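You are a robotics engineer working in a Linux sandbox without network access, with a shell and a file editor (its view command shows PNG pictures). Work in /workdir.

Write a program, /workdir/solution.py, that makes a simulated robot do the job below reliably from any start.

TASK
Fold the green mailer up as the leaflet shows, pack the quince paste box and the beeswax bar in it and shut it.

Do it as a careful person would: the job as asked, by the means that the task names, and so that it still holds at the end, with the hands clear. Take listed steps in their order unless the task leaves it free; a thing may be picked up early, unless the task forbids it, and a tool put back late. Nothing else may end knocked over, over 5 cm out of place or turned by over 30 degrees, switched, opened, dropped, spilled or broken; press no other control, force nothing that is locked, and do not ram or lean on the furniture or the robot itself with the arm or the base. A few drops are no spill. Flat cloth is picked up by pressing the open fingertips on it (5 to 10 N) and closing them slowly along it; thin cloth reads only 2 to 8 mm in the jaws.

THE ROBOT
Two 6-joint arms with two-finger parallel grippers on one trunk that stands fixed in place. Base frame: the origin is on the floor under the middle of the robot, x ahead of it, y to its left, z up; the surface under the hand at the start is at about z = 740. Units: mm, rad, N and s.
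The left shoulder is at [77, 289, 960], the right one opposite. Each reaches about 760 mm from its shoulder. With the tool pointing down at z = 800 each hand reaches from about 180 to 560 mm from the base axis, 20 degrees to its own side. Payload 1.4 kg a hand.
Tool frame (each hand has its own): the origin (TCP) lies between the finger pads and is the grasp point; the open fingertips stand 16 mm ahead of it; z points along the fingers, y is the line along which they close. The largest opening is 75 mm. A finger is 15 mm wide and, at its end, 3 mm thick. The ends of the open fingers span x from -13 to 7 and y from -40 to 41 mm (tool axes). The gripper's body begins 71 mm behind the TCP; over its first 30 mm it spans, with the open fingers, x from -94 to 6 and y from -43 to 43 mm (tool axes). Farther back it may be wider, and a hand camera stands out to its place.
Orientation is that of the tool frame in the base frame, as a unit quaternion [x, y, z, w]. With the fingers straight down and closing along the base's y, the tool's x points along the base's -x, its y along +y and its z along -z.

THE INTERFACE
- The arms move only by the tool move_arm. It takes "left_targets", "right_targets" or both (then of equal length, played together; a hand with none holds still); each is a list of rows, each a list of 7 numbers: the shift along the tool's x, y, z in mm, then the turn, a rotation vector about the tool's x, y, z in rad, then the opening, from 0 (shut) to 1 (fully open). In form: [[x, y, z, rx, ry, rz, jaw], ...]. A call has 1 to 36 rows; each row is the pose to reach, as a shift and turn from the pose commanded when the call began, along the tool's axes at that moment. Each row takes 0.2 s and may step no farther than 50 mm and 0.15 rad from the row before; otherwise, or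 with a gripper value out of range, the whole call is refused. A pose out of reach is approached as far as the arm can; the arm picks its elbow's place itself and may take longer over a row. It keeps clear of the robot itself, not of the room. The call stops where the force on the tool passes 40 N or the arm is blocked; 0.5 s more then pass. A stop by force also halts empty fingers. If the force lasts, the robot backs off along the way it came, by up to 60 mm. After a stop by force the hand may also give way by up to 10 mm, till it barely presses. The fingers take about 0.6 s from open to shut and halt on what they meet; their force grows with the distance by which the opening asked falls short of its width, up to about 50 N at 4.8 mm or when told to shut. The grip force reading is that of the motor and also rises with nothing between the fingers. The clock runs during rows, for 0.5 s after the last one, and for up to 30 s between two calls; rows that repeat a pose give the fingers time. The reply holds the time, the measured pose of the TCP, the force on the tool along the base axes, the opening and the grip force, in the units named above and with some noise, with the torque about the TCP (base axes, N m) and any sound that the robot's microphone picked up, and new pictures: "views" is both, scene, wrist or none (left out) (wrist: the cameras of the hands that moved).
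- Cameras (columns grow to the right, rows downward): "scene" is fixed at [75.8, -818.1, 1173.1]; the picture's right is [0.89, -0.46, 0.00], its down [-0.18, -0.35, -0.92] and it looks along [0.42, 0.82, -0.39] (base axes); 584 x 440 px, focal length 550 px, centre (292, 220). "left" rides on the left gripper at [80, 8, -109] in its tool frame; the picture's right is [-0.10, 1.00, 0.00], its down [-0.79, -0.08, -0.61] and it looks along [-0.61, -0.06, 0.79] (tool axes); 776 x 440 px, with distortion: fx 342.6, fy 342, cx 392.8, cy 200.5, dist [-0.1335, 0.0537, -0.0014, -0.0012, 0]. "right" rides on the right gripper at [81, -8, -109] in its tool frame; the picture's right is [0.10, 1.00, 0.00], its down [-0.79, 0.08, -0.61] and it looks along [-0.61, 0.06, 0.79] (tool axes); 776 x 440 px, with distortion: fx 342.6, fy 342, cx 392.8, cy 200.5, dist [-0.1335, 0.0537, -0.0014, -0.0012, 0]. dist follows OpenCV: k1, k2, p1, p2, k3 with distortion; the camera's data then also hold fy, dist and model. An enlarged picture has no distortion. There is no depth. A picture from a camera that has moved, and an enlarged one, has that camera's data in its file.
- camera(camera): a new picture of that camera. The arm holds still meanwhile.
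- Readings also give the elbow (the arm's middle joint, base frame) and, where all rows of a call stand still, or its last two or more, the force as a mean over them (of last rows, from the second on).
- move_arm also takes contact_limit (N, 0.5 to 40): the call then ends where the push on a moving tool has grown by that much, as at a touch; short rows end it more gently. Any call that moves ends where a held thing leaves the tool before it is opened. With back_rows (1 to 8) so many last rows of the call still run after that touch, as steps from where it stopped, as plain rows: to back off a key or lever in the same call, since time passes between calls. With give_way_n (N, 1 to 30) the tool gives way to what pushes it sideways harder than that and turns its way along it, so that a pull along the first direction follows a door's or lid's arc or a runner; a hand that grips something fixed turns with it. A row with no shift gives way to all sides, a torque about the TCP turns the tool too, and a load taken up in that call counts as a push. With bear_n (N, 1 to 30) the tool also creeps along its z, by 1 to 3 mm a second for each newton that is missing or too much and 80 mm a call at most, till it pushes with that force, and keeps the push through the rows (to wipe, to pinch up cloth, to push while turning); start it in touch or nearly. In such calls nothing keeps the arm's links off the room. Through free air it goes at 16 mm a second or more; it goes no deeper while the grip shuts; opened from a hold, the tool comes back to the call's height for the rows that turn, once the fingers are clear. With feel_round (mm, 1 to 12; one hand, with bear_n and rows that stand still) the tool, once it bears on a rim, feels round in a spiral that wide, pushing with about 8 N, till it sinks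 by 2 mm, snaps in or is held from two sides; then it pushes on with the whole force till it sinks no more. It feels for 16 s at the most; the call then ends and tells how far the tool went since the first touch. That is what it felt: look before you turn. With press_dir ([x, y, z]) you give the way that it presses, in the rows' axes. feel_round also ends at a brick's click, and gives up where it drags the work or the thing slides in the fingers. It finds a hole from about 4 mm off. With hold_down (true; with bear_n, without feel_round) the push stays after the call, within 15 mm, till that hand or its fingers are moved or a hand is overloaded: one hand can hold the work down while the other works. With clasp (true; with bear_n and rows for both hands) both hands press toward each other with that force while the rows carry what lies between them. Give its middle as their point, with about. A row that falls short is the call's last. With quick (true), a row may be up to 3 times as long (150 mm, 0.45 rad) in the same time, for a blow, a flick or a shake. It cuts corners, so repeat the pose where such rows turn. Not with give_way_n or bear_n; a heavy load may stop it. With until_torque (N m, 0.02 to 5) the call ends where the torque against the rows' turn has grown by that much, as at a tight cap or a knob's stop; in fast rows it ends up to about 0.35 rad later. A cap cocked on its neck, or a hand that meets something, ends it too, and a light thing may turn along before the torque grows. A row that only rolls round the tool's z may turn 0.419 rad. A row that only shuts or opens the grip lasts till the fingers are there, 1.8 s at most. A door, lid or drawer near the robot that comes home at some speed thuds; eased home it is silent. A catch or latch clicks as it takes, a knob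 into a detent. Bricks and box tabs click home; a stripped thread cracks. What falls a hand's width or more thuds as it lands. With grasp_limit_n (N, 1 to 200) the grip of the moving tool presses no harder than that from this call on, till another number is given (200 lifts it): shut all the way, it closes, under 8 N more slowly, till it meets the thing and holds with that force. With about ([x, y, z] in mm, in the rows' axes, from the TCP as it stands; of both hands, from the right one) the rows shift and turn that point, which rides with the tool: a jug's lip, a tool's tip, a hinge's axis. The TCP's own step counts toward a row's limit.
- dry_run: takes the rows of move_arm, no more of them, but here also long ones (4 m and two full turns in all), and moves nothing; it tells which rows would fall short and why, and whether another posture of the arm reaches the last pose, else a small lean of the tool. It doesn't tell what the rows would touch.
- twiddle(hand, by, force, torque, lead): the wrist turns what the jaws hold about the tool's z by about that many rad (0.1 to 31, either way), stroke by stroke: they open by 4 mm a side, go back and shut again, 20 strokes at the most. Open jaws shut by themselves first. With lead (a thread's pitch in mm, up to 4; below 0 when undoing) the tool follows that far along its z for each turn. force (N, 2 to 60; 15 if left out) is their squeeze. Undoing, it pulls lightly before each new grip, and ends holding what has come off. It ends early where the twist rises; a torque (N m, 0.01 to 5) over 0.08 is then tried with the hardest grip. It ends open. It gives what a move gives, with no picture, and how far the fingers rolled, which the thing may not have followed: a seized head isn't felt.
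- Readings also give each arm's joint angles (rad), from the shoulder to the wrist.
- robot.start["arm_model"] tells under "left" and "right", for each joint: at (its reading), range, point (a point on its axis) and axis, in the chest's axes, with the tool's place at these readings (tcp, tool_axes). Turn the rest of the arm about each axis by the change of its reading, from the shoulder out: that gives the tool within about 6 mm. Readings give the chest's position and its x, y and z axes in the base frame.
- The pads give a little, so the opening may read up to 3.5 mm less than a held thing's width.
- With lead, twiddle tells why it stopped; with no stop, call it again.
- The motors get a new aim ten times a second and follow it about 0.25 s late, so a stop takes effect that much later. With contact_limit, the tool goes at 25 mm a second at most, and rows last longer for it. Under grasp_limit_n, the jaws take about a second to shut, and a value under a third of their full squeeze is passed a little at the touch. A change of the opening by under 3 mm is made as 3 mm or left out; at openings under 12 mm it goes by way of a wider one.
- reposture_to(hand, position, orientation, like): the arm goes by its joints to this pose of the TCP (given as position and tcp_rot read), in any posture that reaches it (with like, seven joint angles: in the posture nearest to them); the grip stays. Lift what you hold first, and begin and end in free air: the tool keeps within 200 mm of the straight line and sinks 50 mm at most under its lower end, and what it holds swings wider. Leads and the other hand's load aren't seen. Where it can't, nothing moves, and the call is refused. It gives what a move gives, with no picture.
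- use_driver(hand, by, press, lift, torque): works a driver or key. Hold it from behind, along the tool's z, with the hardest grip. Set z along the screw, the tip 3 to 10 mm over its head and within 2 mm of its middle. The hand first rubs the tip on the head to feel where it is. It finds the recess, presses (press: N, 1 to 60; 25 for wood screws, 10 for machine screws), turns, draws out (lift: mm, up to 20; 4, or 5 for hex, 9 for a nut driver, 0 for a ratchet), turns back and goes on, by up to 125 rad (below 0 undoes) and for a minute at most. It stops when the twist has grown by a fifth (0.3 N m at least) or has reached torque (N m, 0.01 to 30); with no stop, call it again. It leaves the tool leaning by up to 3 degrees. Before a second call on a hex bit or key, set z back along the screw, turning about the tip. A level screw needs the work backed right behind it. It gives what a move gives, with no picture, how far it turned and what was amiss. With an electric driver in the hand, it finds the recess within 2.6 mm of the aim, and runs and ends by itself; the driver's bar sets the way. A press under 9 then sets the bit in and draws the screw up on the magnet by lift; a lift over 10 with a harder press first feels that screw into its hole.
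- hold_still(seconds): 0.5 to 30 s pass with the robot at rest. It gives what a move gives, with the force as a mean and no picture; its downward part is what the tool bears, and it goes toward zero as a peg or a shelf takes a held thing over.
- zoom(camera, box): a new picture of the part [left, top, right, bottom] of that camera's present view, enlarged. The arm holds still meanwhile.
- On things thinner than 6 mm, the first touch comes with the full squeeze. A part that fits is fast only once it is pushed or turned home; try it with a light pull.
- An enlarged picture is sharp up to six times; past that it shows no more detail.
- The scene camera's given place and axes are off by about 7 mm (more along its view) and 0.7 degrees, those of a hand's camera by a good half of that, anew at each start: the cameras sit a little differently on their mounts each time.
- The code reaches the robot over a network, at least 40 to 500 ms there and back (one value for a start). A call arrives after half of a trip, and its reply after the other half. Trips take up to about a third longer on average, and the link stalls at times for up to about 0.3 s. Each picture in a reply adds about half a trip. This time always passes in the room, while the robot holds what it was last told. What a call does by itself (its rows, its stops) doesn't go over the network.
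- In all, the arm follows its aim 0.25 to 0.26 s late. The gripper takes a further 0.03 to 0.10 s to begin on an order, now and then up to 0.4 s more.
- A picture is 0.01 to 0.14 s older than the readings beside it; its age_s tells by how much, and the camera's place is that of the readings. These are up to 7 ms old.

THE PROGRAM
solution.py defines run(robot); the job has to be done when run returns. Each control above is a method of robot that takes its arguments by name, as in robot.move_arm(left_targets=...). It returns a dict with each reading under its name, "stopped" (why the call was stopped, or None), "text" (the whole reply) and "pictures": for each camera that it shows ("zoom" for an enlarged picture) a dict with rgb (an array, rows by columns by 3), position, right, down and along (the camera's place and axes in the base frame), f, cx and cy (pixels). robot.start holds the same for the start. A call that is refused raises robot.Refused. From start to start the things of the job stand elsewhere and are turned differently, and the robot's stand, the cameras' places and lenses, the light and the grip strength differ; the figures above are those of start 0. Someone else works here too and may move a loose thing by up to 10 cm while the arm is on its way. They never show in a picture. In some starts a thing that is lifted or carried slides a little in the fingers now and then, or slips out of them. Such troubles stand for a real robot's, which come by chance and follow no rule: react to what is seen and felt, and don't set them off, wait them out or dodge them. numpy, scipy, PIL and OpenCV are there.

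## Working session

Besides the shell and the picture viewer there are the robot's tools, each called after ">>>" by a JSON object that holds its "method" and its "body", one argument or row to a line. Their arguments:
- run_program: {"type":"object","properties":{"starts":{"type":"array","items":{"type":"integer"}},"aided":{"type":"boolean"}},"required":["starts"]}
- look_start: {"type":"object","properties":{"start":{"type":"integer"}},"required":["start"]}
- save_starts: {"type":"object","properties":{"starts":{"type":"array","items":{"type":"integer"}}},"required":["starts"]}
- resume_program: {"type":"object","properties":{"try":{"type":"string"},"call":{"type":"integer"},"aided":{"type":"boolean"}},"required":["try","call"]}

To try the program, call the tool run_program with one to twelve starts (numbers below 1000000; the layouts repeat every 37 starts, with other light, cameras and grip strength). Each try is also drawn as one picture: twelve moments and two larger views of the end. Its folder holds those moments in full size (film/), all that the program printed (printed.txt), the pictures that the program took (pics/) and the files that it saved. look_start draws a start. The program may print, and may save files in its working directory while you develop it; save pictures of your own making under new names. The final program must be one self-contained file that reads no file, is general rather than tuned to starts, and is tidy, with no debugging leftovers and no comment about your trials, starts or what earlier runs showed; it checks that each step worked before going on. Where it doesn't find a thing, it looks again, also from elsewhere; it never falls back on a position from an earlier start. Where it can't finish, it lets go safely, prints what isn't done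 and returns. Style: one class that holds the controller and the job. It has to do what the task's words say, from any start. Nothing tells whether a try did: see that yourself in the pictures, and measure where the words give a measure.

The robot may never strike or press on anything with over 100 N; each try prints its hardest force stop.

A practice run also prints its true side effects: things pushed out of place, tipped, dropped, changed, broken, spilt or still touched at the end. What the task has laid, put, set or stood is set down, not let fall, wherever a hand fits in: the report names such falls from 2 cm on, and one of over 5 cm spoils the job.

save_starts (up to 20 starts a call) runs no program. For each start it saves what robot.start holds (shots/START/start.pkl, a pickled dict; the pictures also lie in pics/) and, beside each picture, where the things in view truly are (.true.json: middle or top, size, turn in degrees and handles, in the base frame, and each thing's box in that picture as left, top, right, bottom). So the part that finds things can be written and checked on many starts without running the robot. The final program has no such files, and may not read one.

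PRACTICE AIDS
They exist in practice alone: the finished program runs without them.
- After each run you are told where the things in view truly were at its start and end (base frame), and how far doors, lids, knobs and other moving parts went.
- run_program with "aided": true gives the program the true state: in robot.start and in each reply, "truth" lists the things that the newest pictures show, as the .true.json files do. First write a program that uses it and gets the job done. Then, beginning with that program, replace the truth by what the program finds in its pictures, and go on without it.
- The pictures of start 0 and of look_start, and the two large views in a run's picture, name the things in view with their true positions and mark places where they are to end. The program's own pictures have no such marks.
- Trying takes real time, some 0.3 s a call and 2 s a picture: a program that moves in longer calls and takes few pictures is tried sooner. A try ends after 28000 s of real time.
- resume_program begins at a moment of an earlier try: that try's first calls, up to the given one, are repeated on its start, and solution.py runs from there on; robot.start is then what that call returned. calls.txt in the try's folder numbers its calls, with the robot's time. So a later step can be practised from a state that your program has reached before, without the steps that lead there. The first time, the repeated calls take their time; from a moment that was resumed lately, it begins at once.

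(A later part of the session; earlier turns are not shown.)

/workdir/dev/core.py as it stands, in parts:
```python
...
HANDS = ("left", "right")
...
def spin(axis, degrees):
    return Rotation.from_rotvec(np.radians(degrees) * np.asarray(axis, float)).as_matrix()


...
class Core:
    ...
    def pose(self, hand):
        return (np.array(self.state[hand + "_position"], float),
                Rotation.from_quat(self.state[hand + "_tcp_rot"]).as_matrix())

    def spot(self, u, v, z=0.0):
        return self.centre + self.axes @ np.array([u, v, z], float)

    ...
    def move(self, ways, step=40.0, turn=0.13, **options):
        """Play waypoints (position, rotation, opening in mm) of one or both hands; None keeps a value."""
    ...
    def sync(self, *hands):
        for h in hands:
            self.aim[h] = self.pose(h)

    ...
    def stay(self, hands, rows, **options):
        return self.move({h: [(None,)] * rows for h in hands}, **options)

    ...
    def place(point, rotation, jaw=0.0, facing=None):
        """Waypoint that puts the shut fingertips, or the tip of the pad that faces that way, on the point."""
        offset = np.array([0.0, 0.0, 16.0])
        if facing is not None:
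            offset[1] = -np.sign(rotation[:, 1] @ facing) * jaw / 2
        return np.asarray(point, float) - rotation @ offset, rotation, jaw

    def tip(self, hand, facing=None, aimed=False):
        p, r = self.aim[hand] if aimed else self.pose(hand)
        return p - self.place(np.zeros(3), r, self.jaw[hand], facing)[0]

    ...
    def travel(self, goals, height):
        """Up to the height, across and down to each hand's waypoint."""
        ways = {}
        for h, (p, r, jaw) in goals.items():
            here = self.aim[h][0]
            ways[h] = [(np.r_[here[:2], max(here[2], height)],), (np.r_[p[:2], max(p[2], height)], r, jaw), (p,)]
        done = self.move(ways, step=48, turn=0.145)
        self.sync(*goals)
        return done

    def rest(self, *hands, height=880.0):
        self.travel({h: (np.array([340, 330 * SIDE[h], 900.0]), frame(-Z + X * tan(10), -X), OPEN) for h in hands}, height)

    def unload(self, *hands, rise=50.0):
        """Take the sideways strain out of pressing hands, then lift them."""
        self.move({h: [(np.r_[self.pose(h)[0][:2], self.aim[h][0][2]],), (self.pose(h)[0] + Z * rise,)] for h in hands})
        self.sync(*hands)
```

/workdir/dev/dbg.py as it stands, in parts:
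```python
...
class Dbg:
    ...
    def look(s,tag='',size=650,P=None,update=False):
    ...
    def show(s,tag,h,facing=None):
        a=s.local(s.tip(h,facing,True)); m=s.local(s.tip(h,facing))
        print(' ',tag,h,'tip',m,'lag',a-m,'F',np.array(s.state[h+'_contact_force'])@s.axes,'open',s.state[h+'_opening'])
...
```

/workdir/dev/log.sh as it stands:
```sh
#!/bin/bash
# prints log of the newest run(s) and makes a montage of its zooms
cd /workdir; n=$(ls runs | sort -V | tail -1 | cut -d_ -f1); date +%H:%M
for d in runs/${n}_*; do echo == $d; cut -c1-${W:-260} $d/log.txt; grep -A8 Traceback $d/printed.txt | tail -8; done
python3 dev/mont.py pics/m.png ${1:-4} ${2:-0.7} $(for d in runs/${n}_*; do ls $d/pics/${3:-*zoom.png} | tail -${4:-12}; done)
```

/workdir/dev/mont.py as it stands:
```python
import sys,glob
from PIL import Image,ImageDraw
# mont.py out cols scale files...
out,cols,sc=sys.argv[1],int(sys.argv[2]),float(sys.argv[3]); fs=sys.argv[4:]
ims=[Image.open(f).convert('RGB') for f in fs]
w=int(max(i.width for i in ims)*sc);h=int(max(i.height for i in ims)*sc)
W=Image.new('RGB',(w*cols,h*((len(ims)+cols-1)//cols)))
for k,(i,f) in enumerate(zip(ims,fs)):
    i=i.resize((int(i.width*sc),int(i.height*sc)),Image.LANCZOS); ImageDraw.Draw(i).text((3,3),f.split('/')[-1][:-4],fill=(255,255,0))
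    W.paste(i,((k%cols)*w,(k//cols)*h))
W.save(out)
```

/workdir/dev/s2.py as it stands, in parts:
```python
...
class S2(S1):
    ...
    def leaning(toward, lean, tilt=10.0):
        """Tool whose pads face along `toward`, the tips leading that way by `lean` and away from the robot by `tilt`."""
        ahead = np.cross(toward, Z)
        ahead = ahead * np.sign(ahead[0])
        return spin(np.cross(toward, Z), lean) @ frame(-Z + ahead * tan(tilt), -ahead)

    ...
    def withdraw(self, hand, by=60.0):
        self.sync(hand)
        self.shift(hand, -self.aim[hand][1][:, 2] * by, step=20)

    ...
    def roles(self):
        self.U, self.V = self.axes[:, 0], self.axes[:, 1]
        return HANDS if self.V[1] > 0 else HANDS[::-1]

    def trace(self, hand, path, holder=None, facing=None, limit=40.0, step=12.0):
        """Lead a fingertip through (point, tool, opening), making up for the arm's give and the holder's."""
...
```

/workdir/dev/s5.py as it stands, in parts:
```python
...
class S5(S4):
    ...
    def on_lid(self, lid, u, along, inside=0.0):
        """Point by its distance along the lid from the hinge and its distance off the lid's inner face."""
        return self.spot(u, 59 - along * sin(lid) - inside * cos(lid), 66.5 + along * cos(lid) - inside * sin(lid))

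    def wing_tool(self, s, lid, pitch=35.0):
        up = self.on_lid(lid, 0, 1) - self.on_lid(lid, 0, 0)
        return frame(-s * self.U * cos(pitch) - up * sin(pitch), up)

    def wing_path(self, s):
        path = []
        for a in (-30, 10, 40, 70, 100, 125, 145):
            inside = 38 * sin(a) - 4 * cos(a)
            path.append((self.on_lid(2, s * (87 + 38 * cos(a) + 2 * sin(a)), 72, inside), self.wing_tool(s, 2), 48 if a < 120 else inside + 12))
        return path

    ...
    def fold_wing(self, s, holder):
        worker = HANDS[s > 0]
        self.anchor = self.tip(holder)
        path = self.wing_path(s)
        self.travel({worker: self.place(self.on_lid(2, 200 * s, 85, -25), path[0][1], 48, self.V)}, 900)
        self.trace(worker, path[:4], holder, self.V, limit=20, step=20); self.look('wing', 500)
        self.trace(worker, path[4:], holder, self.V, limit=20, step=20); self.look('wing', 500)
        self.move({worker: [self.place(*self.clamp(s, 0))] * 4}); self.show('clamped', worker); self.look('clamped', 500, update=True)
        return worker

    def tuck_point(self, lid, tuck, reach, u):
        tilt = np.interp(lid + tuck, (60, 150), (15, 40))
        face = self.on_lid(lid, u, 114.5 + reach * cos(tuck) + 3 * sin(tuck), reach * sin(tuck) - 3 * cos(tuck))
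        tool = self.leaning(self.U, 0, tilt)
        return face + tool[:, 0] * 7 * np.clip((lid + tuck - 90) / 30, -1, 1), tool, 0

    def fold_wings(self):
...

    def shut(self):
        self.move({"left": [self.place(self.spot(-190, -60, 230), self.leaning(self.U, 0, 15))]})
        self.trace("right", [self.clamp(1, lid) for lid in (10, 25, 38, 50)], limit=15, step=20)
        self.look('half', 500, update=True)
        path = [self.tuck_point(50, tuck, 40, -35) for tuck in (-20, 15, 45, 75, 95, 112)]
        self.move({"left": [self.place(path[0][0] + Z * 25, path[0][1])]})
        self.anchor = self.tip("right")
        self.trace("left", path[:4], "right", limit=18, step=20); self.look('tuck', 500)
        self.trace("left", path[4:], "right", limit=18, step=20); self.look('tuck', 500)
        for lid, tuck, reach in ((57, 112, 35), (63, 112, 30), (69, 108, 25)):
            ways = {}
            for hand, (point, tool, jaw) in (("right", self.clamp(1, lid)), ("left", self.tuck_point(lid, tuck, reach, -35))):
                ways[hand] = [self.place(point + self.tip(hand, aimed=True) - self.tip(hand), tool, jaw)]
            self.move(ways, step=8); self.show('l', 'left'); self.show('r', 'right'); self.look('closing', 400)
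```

```bash
cd /workdir; dev/log.sh 4 0.7 '*zoom.png' 16
```

```text
19:30
== runs/054_start0
# start t None box [445.0, 0.0, 741.0] -87.0 0 {'lwt': 93, 'rwt': 93, 'llw': -1, 'rfe': 90, 'lfe': 90, 'low': 90, 'row': 90, 'liw': 87, 'rlw': -1, 'riw': 86, 'rbe': 90, 'fw': 91, 'l': -6}
    at [-459, 60, 37] err [1, -1, 0] lag [-1, 1, 0] F [1, -3, 1]
    at [-459, 62, 9] err [0, 1, 2] lag [-1, 0, -2] F [0, 0, 2]
  grip 47.9 [483.5 461.6 748.4]
    at [-162, -8, 88] err [-2, 0, -2] lag [0, 1, -1] F [0, 0, -4]
    at [-30, -7, 92] err [0, -2, 2] lag [0, 3, -3] F [-2, -4, -1]
    at [-32, -2, 57] err [-2, 0, 2] lag [2, 4, -5] F [1, 0, 1]
    at [-28, -1, 16] err [2, 0, -1] lag [0, 4, -5] F [0, 0, 1]
  set left tip [-28.6  -0.8  11.5] lag [ 0.7  3.9 -0.7] F [-0.1 -1.2  4.6] open 47.9
# packed t None box [445.0, 0.0, 741.0] -87.0 0 {'lwt': 93, 'rwt': 93, 'llw': -1, 'rfe': 90, 'lfe': 90, 'low': 90, 'row': 90, 'liw': 87, 'rlw': -1, 'riw': 86, 'rbe': 90, 'fw': 91, 'l': -6, 'bw': 89, 'lbe': 90}
[-27.9   3.5  12. ] 2.0
    at [455, 14, 37] err [0, -2, 0] lag [0, 2, 0] F [0, 0, 1]
    at [455, 18, 7] err [-1, 2, 0] lag [1, 0, 1] F [-3, -5, 5]
  grip 41.6 [ 488.2 -455.3  746.5]
    at [157, -10, 87] err [-3, -2, -3] lag [2, 1, 2] F [0, 0, -2]
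    at [30, -5, 93] err [0, 0, 3] lag [2, 1, 0] F [3, -4, 0]
    at [30, -5, 53] err [0, -3, -2] lag [2, 4, 2] F [1, -2, 0]
    at [28, 1, 20] err [-2, 2, 3] lag [4, 2, -1] F [-2, 1, 0]
  set right tip [28.9  0.8 11.1] lag [ 3.8  2.5 -0.7] F [ 0.7 -2.   1.7] open 41.6
# packed t None box [445.0, 1.0, 741.0] -87.0 0 {'lwt': 93, 'rwt': 93, 'llw': -1, 'rfe': 90, 'lfe': 90, 'low': 90, 'row': 90, 'liw': 87, 'rlw': -1, 'riw': 86, 'rbe': 90, 'fw': 91, 'l': -6, 'bw': 89, 'lbe': 90}
[37.3  5.1 12. ] 4.0
  hold right tip [ 32.4 -16.   25.2] lag [-2.6  0.9 -3.7] F [ 2.6 -3.7 16.1] open 0.0
    at [-120, 77, 139] err [-1, -2, -1] lag [1, 2, 1] F [0, 5, -1] holder [31, -14, 25] [2, -3, 14]
    at [-125, 58, 137] err [0, 2, -1] lag [1, 0, 2] F [-1, 5, -2] holder [31, -14, 25] [2, -3, 16]
    at [-118, 38, 139] err [0, 1, 1] lag [1, 0, 1] F [-1, 4, -2] holder [31, -14, 25] [2, -3, 17]
    at [-103, 24, 140] err [0, 0, 2] lag [1, 0, -2] F [-2, 4, -1] holder [32, -13, 25] [4, -6, 18]
# wing t None box [448.0, 0.0, 741.0] -89.0 0 {'lwt': 93, 'rwt': 93, 'llw': 2, 'rfe': 90, 'lfe': 90, 'low': 90, 'row': 90, 'liw': 87, 'rlw': -1, 'riw': 86, 'rbe': 90, 'fw': 90, 'bw': 90, 'lbe': 90, 'tf': -1}
    at [-83, 21, 138] err [0, 0, 0] lag [1, 0, -2] F [0, 4, -1] holder [31, -13, 25] [3, -5, 17]
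    at [-68, 25, 139] err [0, -1, 2] lag [0, 1, -5] F [-1, -3, 0] holder [31, -13, 25] [3, -4, 16]
    at [-58, 35, 136] err [0, 0, -1] lag [1, 1, -4] F [-1, 4, -1] holder [31, -13, 25] [3, -4, 17]
# wing t None box [448.0, 0.0, 741.0] -89.0 0 {'lwt': 93, 'rwt': 93, 'llw': 2, 'rfe': 90, 'lfe': 90, 'low': 90, 'row': 90, 'liw': 87, 'rlw': -1, 'riw': 86, 'rbe': 90, 'fw': 90, 'l': 1, 'bw': 90, 'lbe': 90, 'tf': -1}
  clamped left tip [-59.4  59.4 140.5] lag [ 3.4 -1.9  0. ] F [-1.3 -1.1  0.8] open 2.2
# clamped t None box [446.0, 1.0, 742.0] -87.0 0 {'lwt': 92, 'rwt': 93, 'llw': 1, 'rfe': 90, 'lfe': 90, 'low': 90, 'row': 90, 'liw': 87, 'rlw': -1, 'riw': 87, 'rbe': 90, 'fw': 90, 'l': 2, 'bw': 91, 'lbe': 90, 'tf': -4}
    at [119, 71, 147] err [-2, -9, 8] lag [2, 9, -8] F [2, 8, -2] holder [-55, 59, 138] [-1, -1, 9]
    at [127, 56, 139] err [0, 1, 1] lag [2, 8, -9] F [0, 7, -1] holder [-55, 59, 138] [-3, -4, 9]
    at [123, 40, 139] err [3, 4, 1] lag [-1, 5, -11] F [3, 6, -1] holder [-54, 57, 137] [-4, -3, 11]
    at [106, 21, 137] err [1, 0, 0] lag [-2, 5, -12] F [5, 6, -1] holder [-54, 55, 137] [-4, -2, 10]
# wing t None box [443.0, -3.0, 742.0] -90.0 0 {'lwt': 92, 'rwt': 93, 'rfe': 90, 'lfe': 90, 'low': 90, 'row': 90, 'liw': 87, 'rlw': 62, 'riw': 87, 'rbe': 90, 'fw': 90, 'l': 5, 'bw': 90, 'lbe': 90}
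    at [83, 10, 137] err [-2, -6, 0] lag [0, 11, -13] F [3, 6, -3] holder [-54, 57, 138] [-3, -1, 8]
    at [68, 21, 137] err [-2, -1, 0] lag [2, 13, -15] F [1, -4, 1] holder [-54, 58, 137] [-2, -1, 10]
    at [61, 31, 138] err [1, 0, 0] lag [1, 13, -15] F [1, -5, 1] holder [-54, 58, 137] [-3, -1, 9]
# wing t None box [446.0, -5.0, 742.0] -88.0 0 {'lwt': 92, 'rwt': 93, 'rfe': 90, 'lfe': 90, 'low': 90, 'row': 90, 'liw': 87, 'rlw': 154, 'riw': 87, 'rbe': 90, 'fw': 90, 'l': 4, 'bw': 90, 'lbe': 90}
  clamped right tip [ 57.9  48.1 143.4] lag [-1.9  9.4 -2.9] F [ 1.7  1.8 -5.2] open 7.0
# clamped t None box [444.0, -8.0, 744.0] -88.0 1 {'lwt': 92, 'rwt': 93, 'rfe': 90, 'lfe': 90, 'low': 90, 'row': 90, 'liw': 87, 'rlw': 172, 'riw': 87, 'rbe': 90, 'fw': 90, 'l': 1, 'bw': 90, 'lbe': 90}
    at [-63, 33, 136] err [-1, -2, -11] lag [1, -1, 20] F [-1, 6, -2]
    at [-85, 24, 135] err [0, 1, -12] lag [0, -1, 22] F [1, 2, -2]
    at [-135, 23, 137] err [0, 0, -10] lag [0, -1, 20] F [1, -4, 1]
# wing rest t None box [439.0, -4.0, 745.0] -90.0 2 {'lwt': 92, 'rwt': 93, 'llw': 2, 'rfe': 90, 'lfe': 90, 'low': 90, 'row': 90, 'liw': 87, 'rlw': 172, 'riw': 87, 'rbe': 90, 'fw': 90, 'l': -6, 'bw': 90, 'lbe': 90}
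  !! 537.8 ['stopped in row 15 (left hand): the held thing left the tool; the commanded pose is now the measured one']
    at [56, 44, 139] err [0, 0, 0] lag [0, 9, -10] F [-1, 6, -1]
    at [56, 26, 136] err [0, 0, 4] lag [0, 10, -14] F [0, 3, 0]
    at [54, 10, 129] err [-2, -2, 5] lag [2, 11, -18] F [0, 2, 0]
    at [56, -2, 121] err [0, -3, 8] lag [2, 11, -21] F [0, 0, 3]
# half t None box [429.0, 2.0, 747.0] -88.0 3 {'lwt': 92, 'rwt': 93, 'llw': 2, 'rfe': 90, 'lfe': 90, 'low': 90, 'row': 90, 'liw': 87, 'rlw': 172, 'riw': 87, 'rbe': 90, 'fw': 90, 'l': 43, 'bw': 91, 'lbe': 90}
    at [-35, -38, 181] err [0, 1, 3] lag [-2, 1, 0] F [1, 1, 1] holder [62, 6, 120] [0, 0, 3]
    at [-35, -48, 164] err [0, 10, 2] lag [-2, -10, -3] F [2, 5, 3] holder [62, 2, 116] [0, -2, 1]
    at [-30, -64, 147] err [6, 9, 8] lag [-8, -20, -11] F [1, 5, 6] holder [62, 1, 113] [0, -4, 0]
    at [-33, -78, 116] err [2, -3, 0] lag [-8, -12, -8] F [2, 1, 4] holder [62, 2, 114] [-2, -1, 0]
# tuck t None box [426.0, -4.0, 741.0] -86.0 0 {'lwt': 92, 'rwt': 93, 'rfe': 90, 'lfe': 90, 'low': 90, 'row': 90, 'liw': 87, 'rlw': 172, 'riw': 87, 'rbe': 90, 'fw': 90, 'l': 48, 'bw': 91, 'lbe': 90, 'tf': 70}
    at [-37, -72, 102] err [-2, -8, -3] lag [-7, -5, -6] F [1, 0, 4] holder [62, 4, 114] [-2, -2, 0]
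    at [-39, -56, 94] err [-5, -5, -5] lag [-3, 0, -2] F [-1, -4, 5] holder [63, 7, 116] [-2, -1, 0]
# tuck t None box [432.0, -4.0, 741.0] -88.0 0 {'lwt': 92, 'rwt': 93, 'rfe': 90, 'lfe': 90, 'low': 90, 'row': 90, 'liw': 87, 'rlw': 172, 'riw': 87, 'rbe': 90, 'fw': 90, 'l': 47, 'bw': 91, 'lbe': 90, 'tf': 99}
  l left tip [-40.3 -57.2  87.1] lag [2.3 5.2 1.7] F [-3.8 -3.3  1.2] open 0.0
  r right tip [ 60.1   3.3 109.7] lag [ -2.9   2.5 -19.7] F [2.3 3.6 3.5] open 6.1
# closing t None box [438.0, -5.0, 741.0] -91.0 0 {'lwt': 92, 'rwt': 93, 'llw': -3, 'rfe': 90, 'lfe': 90, 'low': 90, 'row': 90, 'liw': 87, 'rlw': 172, 'riw': 87, 'rbe': 90, 'fw': 90, 'l': 53, 'bw': 91, 'lbe': 90, 'tf': 89}
  l left tip [-38.5 -56.4  82.7] lag [5.9 7.6 3.4] F [-5.  -4.4  0.3] open 0.0
  r right tip [ 58.2  -2.2 103.5] lag [ -5.1  -2.9 -24.4] F [3.4 3.9 3.9] open 6.1
# closing t None box [440.0, -3.0, 741.0] -93.0 0 {'lwt': 92, 'rwt': 93, 'llw': -3, 'rfe': 90, 'lfe': 90, 'low': 90, 'row': 90, 'liw': 87, 'rlw': 172, 'riw': 87, 'rbe': 90, 'fw': 90, 'l': 60, 'bw': 91, 'lbe': 90, 'tf': 84}
  l left tip [-37.2 -57.7  77.3] lag [8.2 7.7 4.3] F [-4.1 -4.1  2.1] open 0.0
  r right tip [55.6 -9.  95.3] lag [ -4.7  -4.5 -28.1] F [1.4 5.1 5.9] open 6.1
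# closing t None box [438.0, -1.0, 741.0] -94.0 0 {'lwt': 92, 'rwt': 93, 'llw': -3, 'rfe': 90, 'lfe': 90, 'low': 90, 'row': 90, 'liw': 87, 'rlw': 172, 'riw': 87, 'rbe': 90, 'fw': 90, 'l': 68, 'bw': 91, 'lbe': 90, 'tf': 77}
```

View /workdir/pics/m.png

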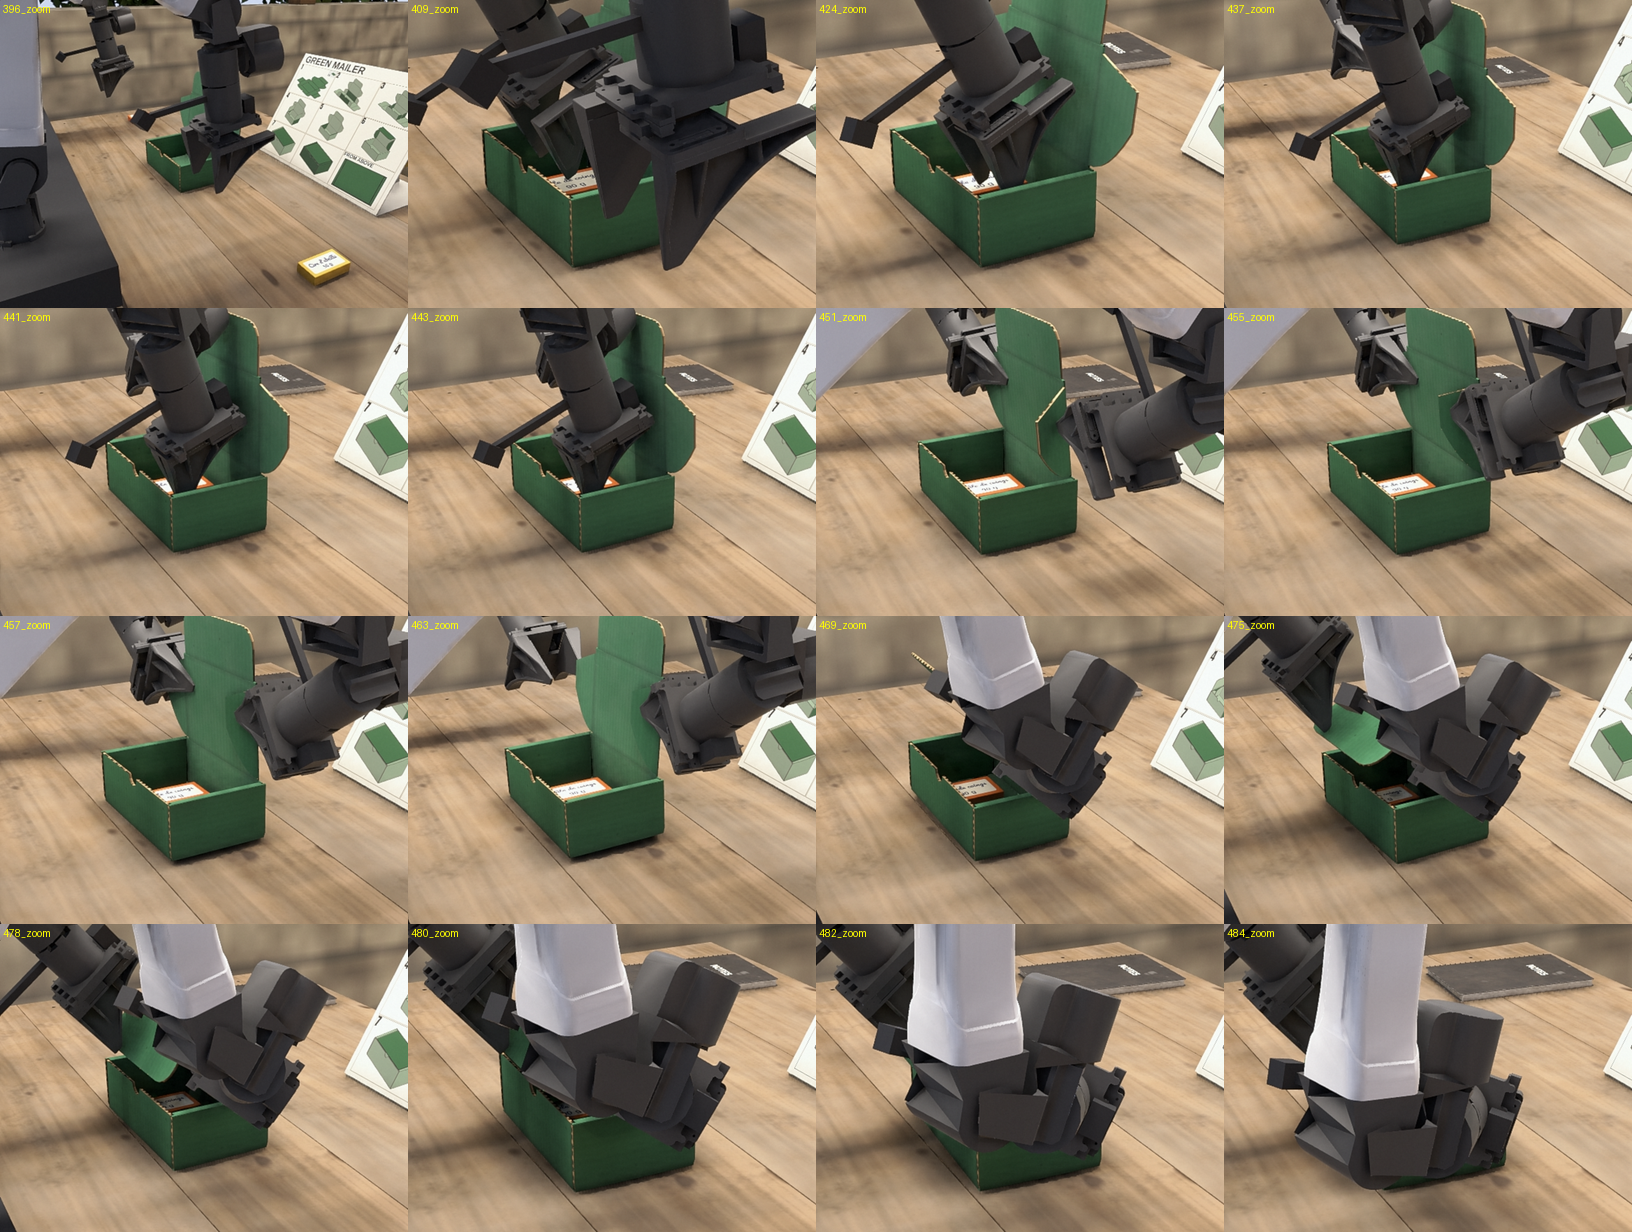

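```bash
cd /workdir; grep -n zoom runs/054_start0/calls.txt | tail -16 | head -5; python3 - <<'E'
s=open('dev/core.py').read()
s=s.replace("""r, jaw), (p,)]
        done =""","""r, jaw), (p,), (p,), (p,)]
        done =""")
open('dev/core.py','w').write(s)
s=open('dev/s5.py').read()
s=s.replace("for a in (-30, 10, 40, 70, 100, 125, 145):","for a, jaw in ((-50, 0), (-15, 0), (15, 15), (42, 38), (70, 48), (100, 48), (125, 44), (145, 36)):")
s=s.replace("self.wing_tool(s, 2), 48 if a < 120 else inside + 12))","self.wing_tool(s, 2), jaw))")
s=s.replace("self.on_lid(2, 200 * s, 85, -25), path[0][1], 48, self.V)","self.on_lid(2, 190 * s, 85, -36), path[0][1])")
s=s.replace("path[:4], holder, self.V","path[:5], holder, self.V").replace("path[4:], holder, self.V","path[5:], holder, self.V")
a=s.index("    def shut(self):")
s=s[:a]+'''    def swing_lid(self, hand, start, end, force):
        """Waypoints that turn the clamped lid about its hinge."""
        hinge = self.on_lid(0, 0, 0)
        p, r = self.aim[hand]
        arm = self.pose(hand)[0] - hinge
        turns = [spin(self.U, a) for a in np.linspace(0, end - start, int(abs(end - start) / 4) + 2)[1:]]
        self.move({hand: [(p + turn @ arm - arm, turn @ r) for turn in turns]}, bear_n=force, press=-Z, hold_down=True)
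        self.show('swung', hand)

    def shut(self):
        self.move({"left": [self.place(self.spot(-190, -60, 230), self.leaning(self.U, 0, 15))] * 3})
        self.sync("left")
        self.swing_lid("right", 0, 52, 5)
        self.look('half', 500, update=True)
        path = [self.tuck_point(50, tuck, reach, -35) for tuck, reach in ((-20, 40), (15, 40), (45, 40), (75, 40), (97, 42), (115, 44), (115, 44))]
        self.move({"left": [self.place(path[0][0] + Z * 25, path[0][1])]})
        self.anchor = self.tip("right")
        self.trace("left", path[:4], "right", limit=22, step=20); self.look('tuck', 500)
        self.trace("left", path[4:], "right", limit=22, step=20); self.look('tuck', 500)
        for lid, height in ((52, 88), (57, 80), (62, 78)):
            self.swing_lid("right", lid, lid + 5, 5)
            self.anchor += self.on_lid(lid + 5, 0, 74) - self.on_lid(lid, 0, 74)
            self.trace("left", [(self.spot(-35, -46, height), path[-1][1], 0)], "right", limit=22); self.look('closing', 400)
        self.swing_lid("right", 67, 71, 5)
        tool = self.leaning(self.U, 0, 25)
        self.move({"left": [self.place(self.spot(-35, v, z), tool) for v, z in ((-85, 85), (-75, 135), (-30, 130))]}); self.look('entered', 400, update=True)
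        self.stay(["left"], 6, bear_n=2, press=-Z); self.show('on lid', 'left')
        self.move({"right": [(self.pose("right")[0], None, 16)] * 2})
        self.withdraw("right", 90); self.look('free', 400)
        self.stay(["left"], 10, bear_n=8, press=-Z); self.show('on lid', 'left'); self.look('down', 400)
        self.stay(["left"], 10, bear_n=18, press=-Z); self.show('on lid', 'left'); self.look('down', 400)
        self.robot.hold_still(seconds=10)
        self.unload("left"); self.rest(*HANDS); self.look('end', 400)
'''
open('dev/s5.py','w').write(s)
E
cat > solution.py <<'E'
import sys
sys.path.insert(0,'/workdir/dev')
from dbg import *
from s5 import *
class J(Dbg,S5): pass
def run(robot):
    j=J(robot); j.look('start',update=True,size=500); j.roles()
    j.fold_wings()
    j.shut()
E
```

```text
345:345 452.6 s zoom
358:358 470.4 s zoom
372:372 491.1 s zoom
384:384 507.3 s zoom
388:388 510.6 s zoom
```

```bash
cd /workdir && ls && ls dev && cat solution.py && cat dev/core.py
```

```text
dev
pics
runs
shots
solution.py
start0
__pycache__
clear.py
core.py
d_ears.py
d_lid.py
d_side.py
d_sq.py
d_sq2.py
dbg.py
hand.py
kin.py
last.sh
lib.py
log.sh
mont.py
probe_fit.py
probe_fit2.py
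probe_fit3.py
probe_fit4.py
probe_pts.pkl
rect.py
s1.py
s2.py
s3.py
s4.py
s5.py
top.py
import sys
sys.path.insert(0,'/workdir/dev')
from dbg import *
from s5 import *
class J(Dbg,S5): pass
def run(robot):
    j=J(robot); j.look('start',update=True,size=500); j.roles()
    j.fold_wings()
    j.shut()
import numpy as np
import cv2
from scipy.spatial.transform import Rotation

HANDS = ("left", "right")
SIDE = {"left": 1, "right": -1}
X, Y, Z = np.eye(3)
TABLE = 740.0
CARD = 3.0
OPEN = 75.0
STIFF = 4.0


def unit(v):
    v = np.asarray(v, float)
    return v / np.linalg.norm(v)


def spin(axis, degrees):
    return Rotation.from_rotvec(np.radians(degrees) * np.asarray(axis, float)).as_matrix()


def sin(degrees):
    return np.sin(np.radians(degrees))


def cos(degrees):
    return np.cos(np.radians(degrees))


def tan(degrees):
    return np.tan(np.radians(degrees))


def wrap(degrees):
    return (degrees + 180) % 360 - 180


def frame(z, x):
    z = unit(z)
    x = unit(np.asarray(x, float) - z * (np.asarray(x, float) @ z))
    return np.column_stack([x, np.cross(z, x), z])


HALF = [(0, -124), (95, -124), (125, -119.5), (149.5, -106), (149.5, -60), (164, -60), (164, -56), (232, -53.5), (232, 53.5), (164, 56),
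        (164, 60), (149.5, 60), (149.5, 106), (125, 119.5), (87, 125), (109, 134), (128.5, 150.5), (142, 174.5), (142, 212.5),
        (87, 231.5), (87, 238.5), (82.5, 238.5), (82.5, 279), (77, 291.5), (64.5, 297), (0, 297)]
OUTLINE = np.array(HALF + [(-u, v) for u, v in HALF[-2:0:-1]], float)


def both_sides(half):
    return half + [(-u, v) for u, v in half[::-1]]


def net():
    """The mailer's panels: name -> (parent, point on the hinge, way out from the hinge, corners), all as they lie flat."""
    panels = {"base": (None, None, None, both_sides([(98.2, -59), (98.2, 59)])),
              "front": ("base", (0, -59), -Y, both_sides([(95, -59), (95, -124)])),
              "back": ("base", (0, 59), Y, both_sides([(95, 59), (95, 124)])),
              "lid": ("back", (0, 124), Y, both_sides([(87, 124), (87, 238.5)])),
              "tuck": ("lid", (0, 238.5), Y, both_sides([(82.5, 238.5), (82.5, 279), (77, 291.5), (64.5, 297)]))}
    ear = [(95, 62), (149.5, 62), (149.5, 106), (125, 119.5), (95, 122)]
    for s in (1, -1):
        for name, parent, corners in (
                ("front ear", "front", [(u, -v) for u, v in ear]), ("back ear", "back", ear),
                ("wing", "lid", [(87, 125), (109, 134), (128.5, 150.5), (142, 174.5), (142, 212.5), (87, 231.5)]),
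                ("outer", "base", [(98.2, -60), (163.3, -60), (163.3, 60), (98.2, 60)]),
                ("rim", ("outer", s), [(163.3, -56), (170.2, -56), (170.2, 56), (163.3, 56)]),
                ("inner", ("rim", s), [(170.2, -55), (232, -53.5), (232, 53.5), (170.2, 55)])):
            panels[name, s] = (parent, (s * corners[0][0], 0), s * X, [(s * u, v) for u, v in corners])
    return panels


NET = net()


def folded(angles):
    """Each panel's (rotation, offset) in the mailer's frame for these crease angles; a bare name sets both sides."""
    frames = {"base": (np.eye(3), np.zeros(3))}
    for name, (parent, hinge, way, _) in list(NET.items())[1:]:
        turn = spin(np.cross(way, Z), angles.get(name, angles.get(name[0], 0)))
        hinge = np.array([*hinge, CARD / 2])
        rotation, offset = frames[parent]
        frames[name] = (rotation @ turn, offset + rotation @ (hinge - turn @ hinge))
    return frames


class Core:
    def __init__(self, robot):
        self.robot = robot
        self.state = robot.start
        self.aim = {h: self.pose(h) for h in HANDS}
        self.jaw = {h: min(OPEN, self.state[h + "_opening"]) for h in HANDS}
        self.centre = None
        self.axes = None
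        self.clicks = 0

    def pose(self, hand):
        return (np.array(self.state[hand + "_position"], float),
                Rotation.from_quat(self.state[hand + "_tcp_rot"]).as_matrix())

    def spot(self, u, v, z=0.0):
        return self.centre + self.axes @ np.array([u, v, z], float)

    def local(self, point):
        return (np.asarray(point, float) - self.centre) @ self.axes

    @property
    def yaw(self):
        return np.degrees(np.arctan2(self.axes[1, 0], self.axes[0, 0]))

    def move(self, ways, step=40.0, turn=0.13, **options):
        """Play waypoints (position, rotation, opening in mm) of one or both hands; None keeps a value."""
        rows = {h: [] for h in ways}
        now = {h: (*self.aim[h], self.jaw[h]) for h in ways}
        for i in range(max(map(len, ways.values()))):
            goal = {}
            for h, way in ways.items():
                point = (*way[min(i, len(way) - 1)], None, None)
                goal[h] = tuple(now[h][k] if point[k] is None else point[k] for k in range(3))
            twist = {h: Rotation.from_matrix(now[h][1].T @ goal[h][1]).as_rotvec() for h in ways}
            count = int(np.ceil(max(max(np.linalg.norm(goal[h][0] - now[h][0]) / step,
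                                        np.linalg.norm(twist[h]) / turn, 1e-3) for h in ways)))
            for h in ways:
                for t in np.arange(1, count + 1) / count:
                    rows[h].append((now[h][0] + (goal[h][0] - now[h][0]) * t,
                                    now[h][1] @ Rotation.from_rotvec(twist[h] * t).as_matrix(), goal[h][2]))
            now = goal
        press = options.pop("press", None)
        for first in range(0, len(rows[h]), 36):
            for h in ways:
                p0, r0 = self.aim[h]
                part = rows[h][first:first + 36]
                options[h + "_targets"] = [[*map(float, (p - p0) @ r0), *map(float, Rotation.from_matrix(r0.T @ r).as_rotvec()),
                                            float(np.clip(jaw / OPEN, 0, 1))] for p, r, jaw in part]
                self.aim[h], self.jaw[h] = part[-1][:2], part[-1][2]
                if press is not None:
                    options["press_dir"] = [float(a) for a in press @ r0]
            self.state = self.robot.move_arm(views="none", **options)
            self.clicks += self.state["text"].count("click")
            self.note()
            if self.state["stopped"] or "out of reach" in self.state["text"]:
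                for h in ways:
                    self.aim[h] = self.pose(h)
                return False
            for h in ways if press is not None else ():
                crept = (self.aim[h][0] - self.pose(h)[0])[2] + options["bear_n"] / STIFF
                self.aim[h] = (self.aim[h][0] - press * crept / press[2], self.aim[h][1])
        return True

    def note(self):
        pass

    def sync(self, *hands):
        for h in hands:
            self.aim[h] = self.pose(h)

    def shift(self, hand, by, **options):
        return self.move({hand: [(self.aim[hand][0] + by,)]}, **options)

    def stay(self, hands, rows, **options):
        return self.move({h: [(None,)] * rows for h in hands}, **options)

    @staticmethod
    def place(point, rotation, jaw=0.0, facing=None):
        """Waypoint that puts the shut fingertips, or the tip of the pad that faces that way, on the point."""
        offset = np.array([0.0, 0.0, 16.0])
        if facing is not None:
            offset[1] = -np.sign(rotation[:, 1] @ facing) * jaw / 2
        return np.asarray(point, float) - rotation @ offset, rotation, jaw

    def tip(self, hand, facing=None, aimed=False):
        p, r = self.aim[hand] if aimed else self.pose(hand)
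        return p - self.place(np.zeros(3), r, self.jaw[hand], facing)[0]

    @staticmethod
    def slack(hand, position, rotation):
        """How far (rad) the arm stays from its limits at this pose; below 0 where it cannot get there."""
        z = rotation[:, 2]
        wrist = position - 166.7 * z - 43.8 * rotation[:, 0] - (60, 300 * SIDE[hand], 960)
        out = unit(wrist * (1, 1, 0))
        pitch = np.arctan2(z @ out, z[2]) % (2 * np.pi)
        link = out * np.sin(pitch) + Z * np.cos(pitch)
        axis = out * np.cos(pitch) - Z * np.sin(pitch)
        yaw = np.arctan2(np.cross(link, z) @ axis, link @ z)
        roll = np.arctan2(np.cross(axis, rotation[:, 0]) @ z, axis @ rotation[:, 0])
        r, h = (wrist - 74 * link) @ out - 20, (wrist - 74 * link)[2]
        bend = (r * r + h * h - 264 ** 2 - 252.2 ** 2) / (2 * 264 * 252.2)
        if bend > 1:
            return 1 - bend
        bend = np.arccos(max(bend, -1))
        shoulder = np.arctan2(r, h) - np.arctan2(252.2 * np.sin(bend), 264 + 252.2 * np.cos(bend))
        camera, body = position + rotation @ (87, 0, -119), position + rotation @ (-40, 0, -82)
        trunk = min(max(camera[0] - 195, camera[2] - 885), max(body[0] - 235, body[2] - 900)) / 100
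        return min(bend - 0.2, 1.536 - abs(pitch - shoulder - bend - 0.24), 1.536 - abs(yaw), 2.059 - abs(roll), trunk)

    def travel(self, goals, height):
        """Up to the height, across and down to each hand's waypoint."""
        ways = {}
        for h, (p, r, jaw) in goals.items():
            here = self.aim[h][0]
            ways[h] = [(np.r_[here[:2], max(here[2], height)],), (np.r_[p[:2], max(p[2], height)], r, jaw), (p,), (p,), (p,)]
        done = self.move(ways, step=48, turn=0.145)
        self.sync(*goals)
        return done

    def rest(self, *hands, height=880.0):
        self.travel({h: (np.array([340, 330 * SIDE[h], 900.0]), frame(-Z + X * tan(10), -X), OPEN) for h in hands}, height)

    def unload(self, *hands, rise=50.0):
        """Take the sideways strain out of pressing hands, then lift them."""
        self.move({h: [(np.r_[self.pose(h)[0][:2], self.aim[h][0][2]],), (self.pose(h)[0] + Z * rise,)] for h in hands})
        self.sync(*hands)
```

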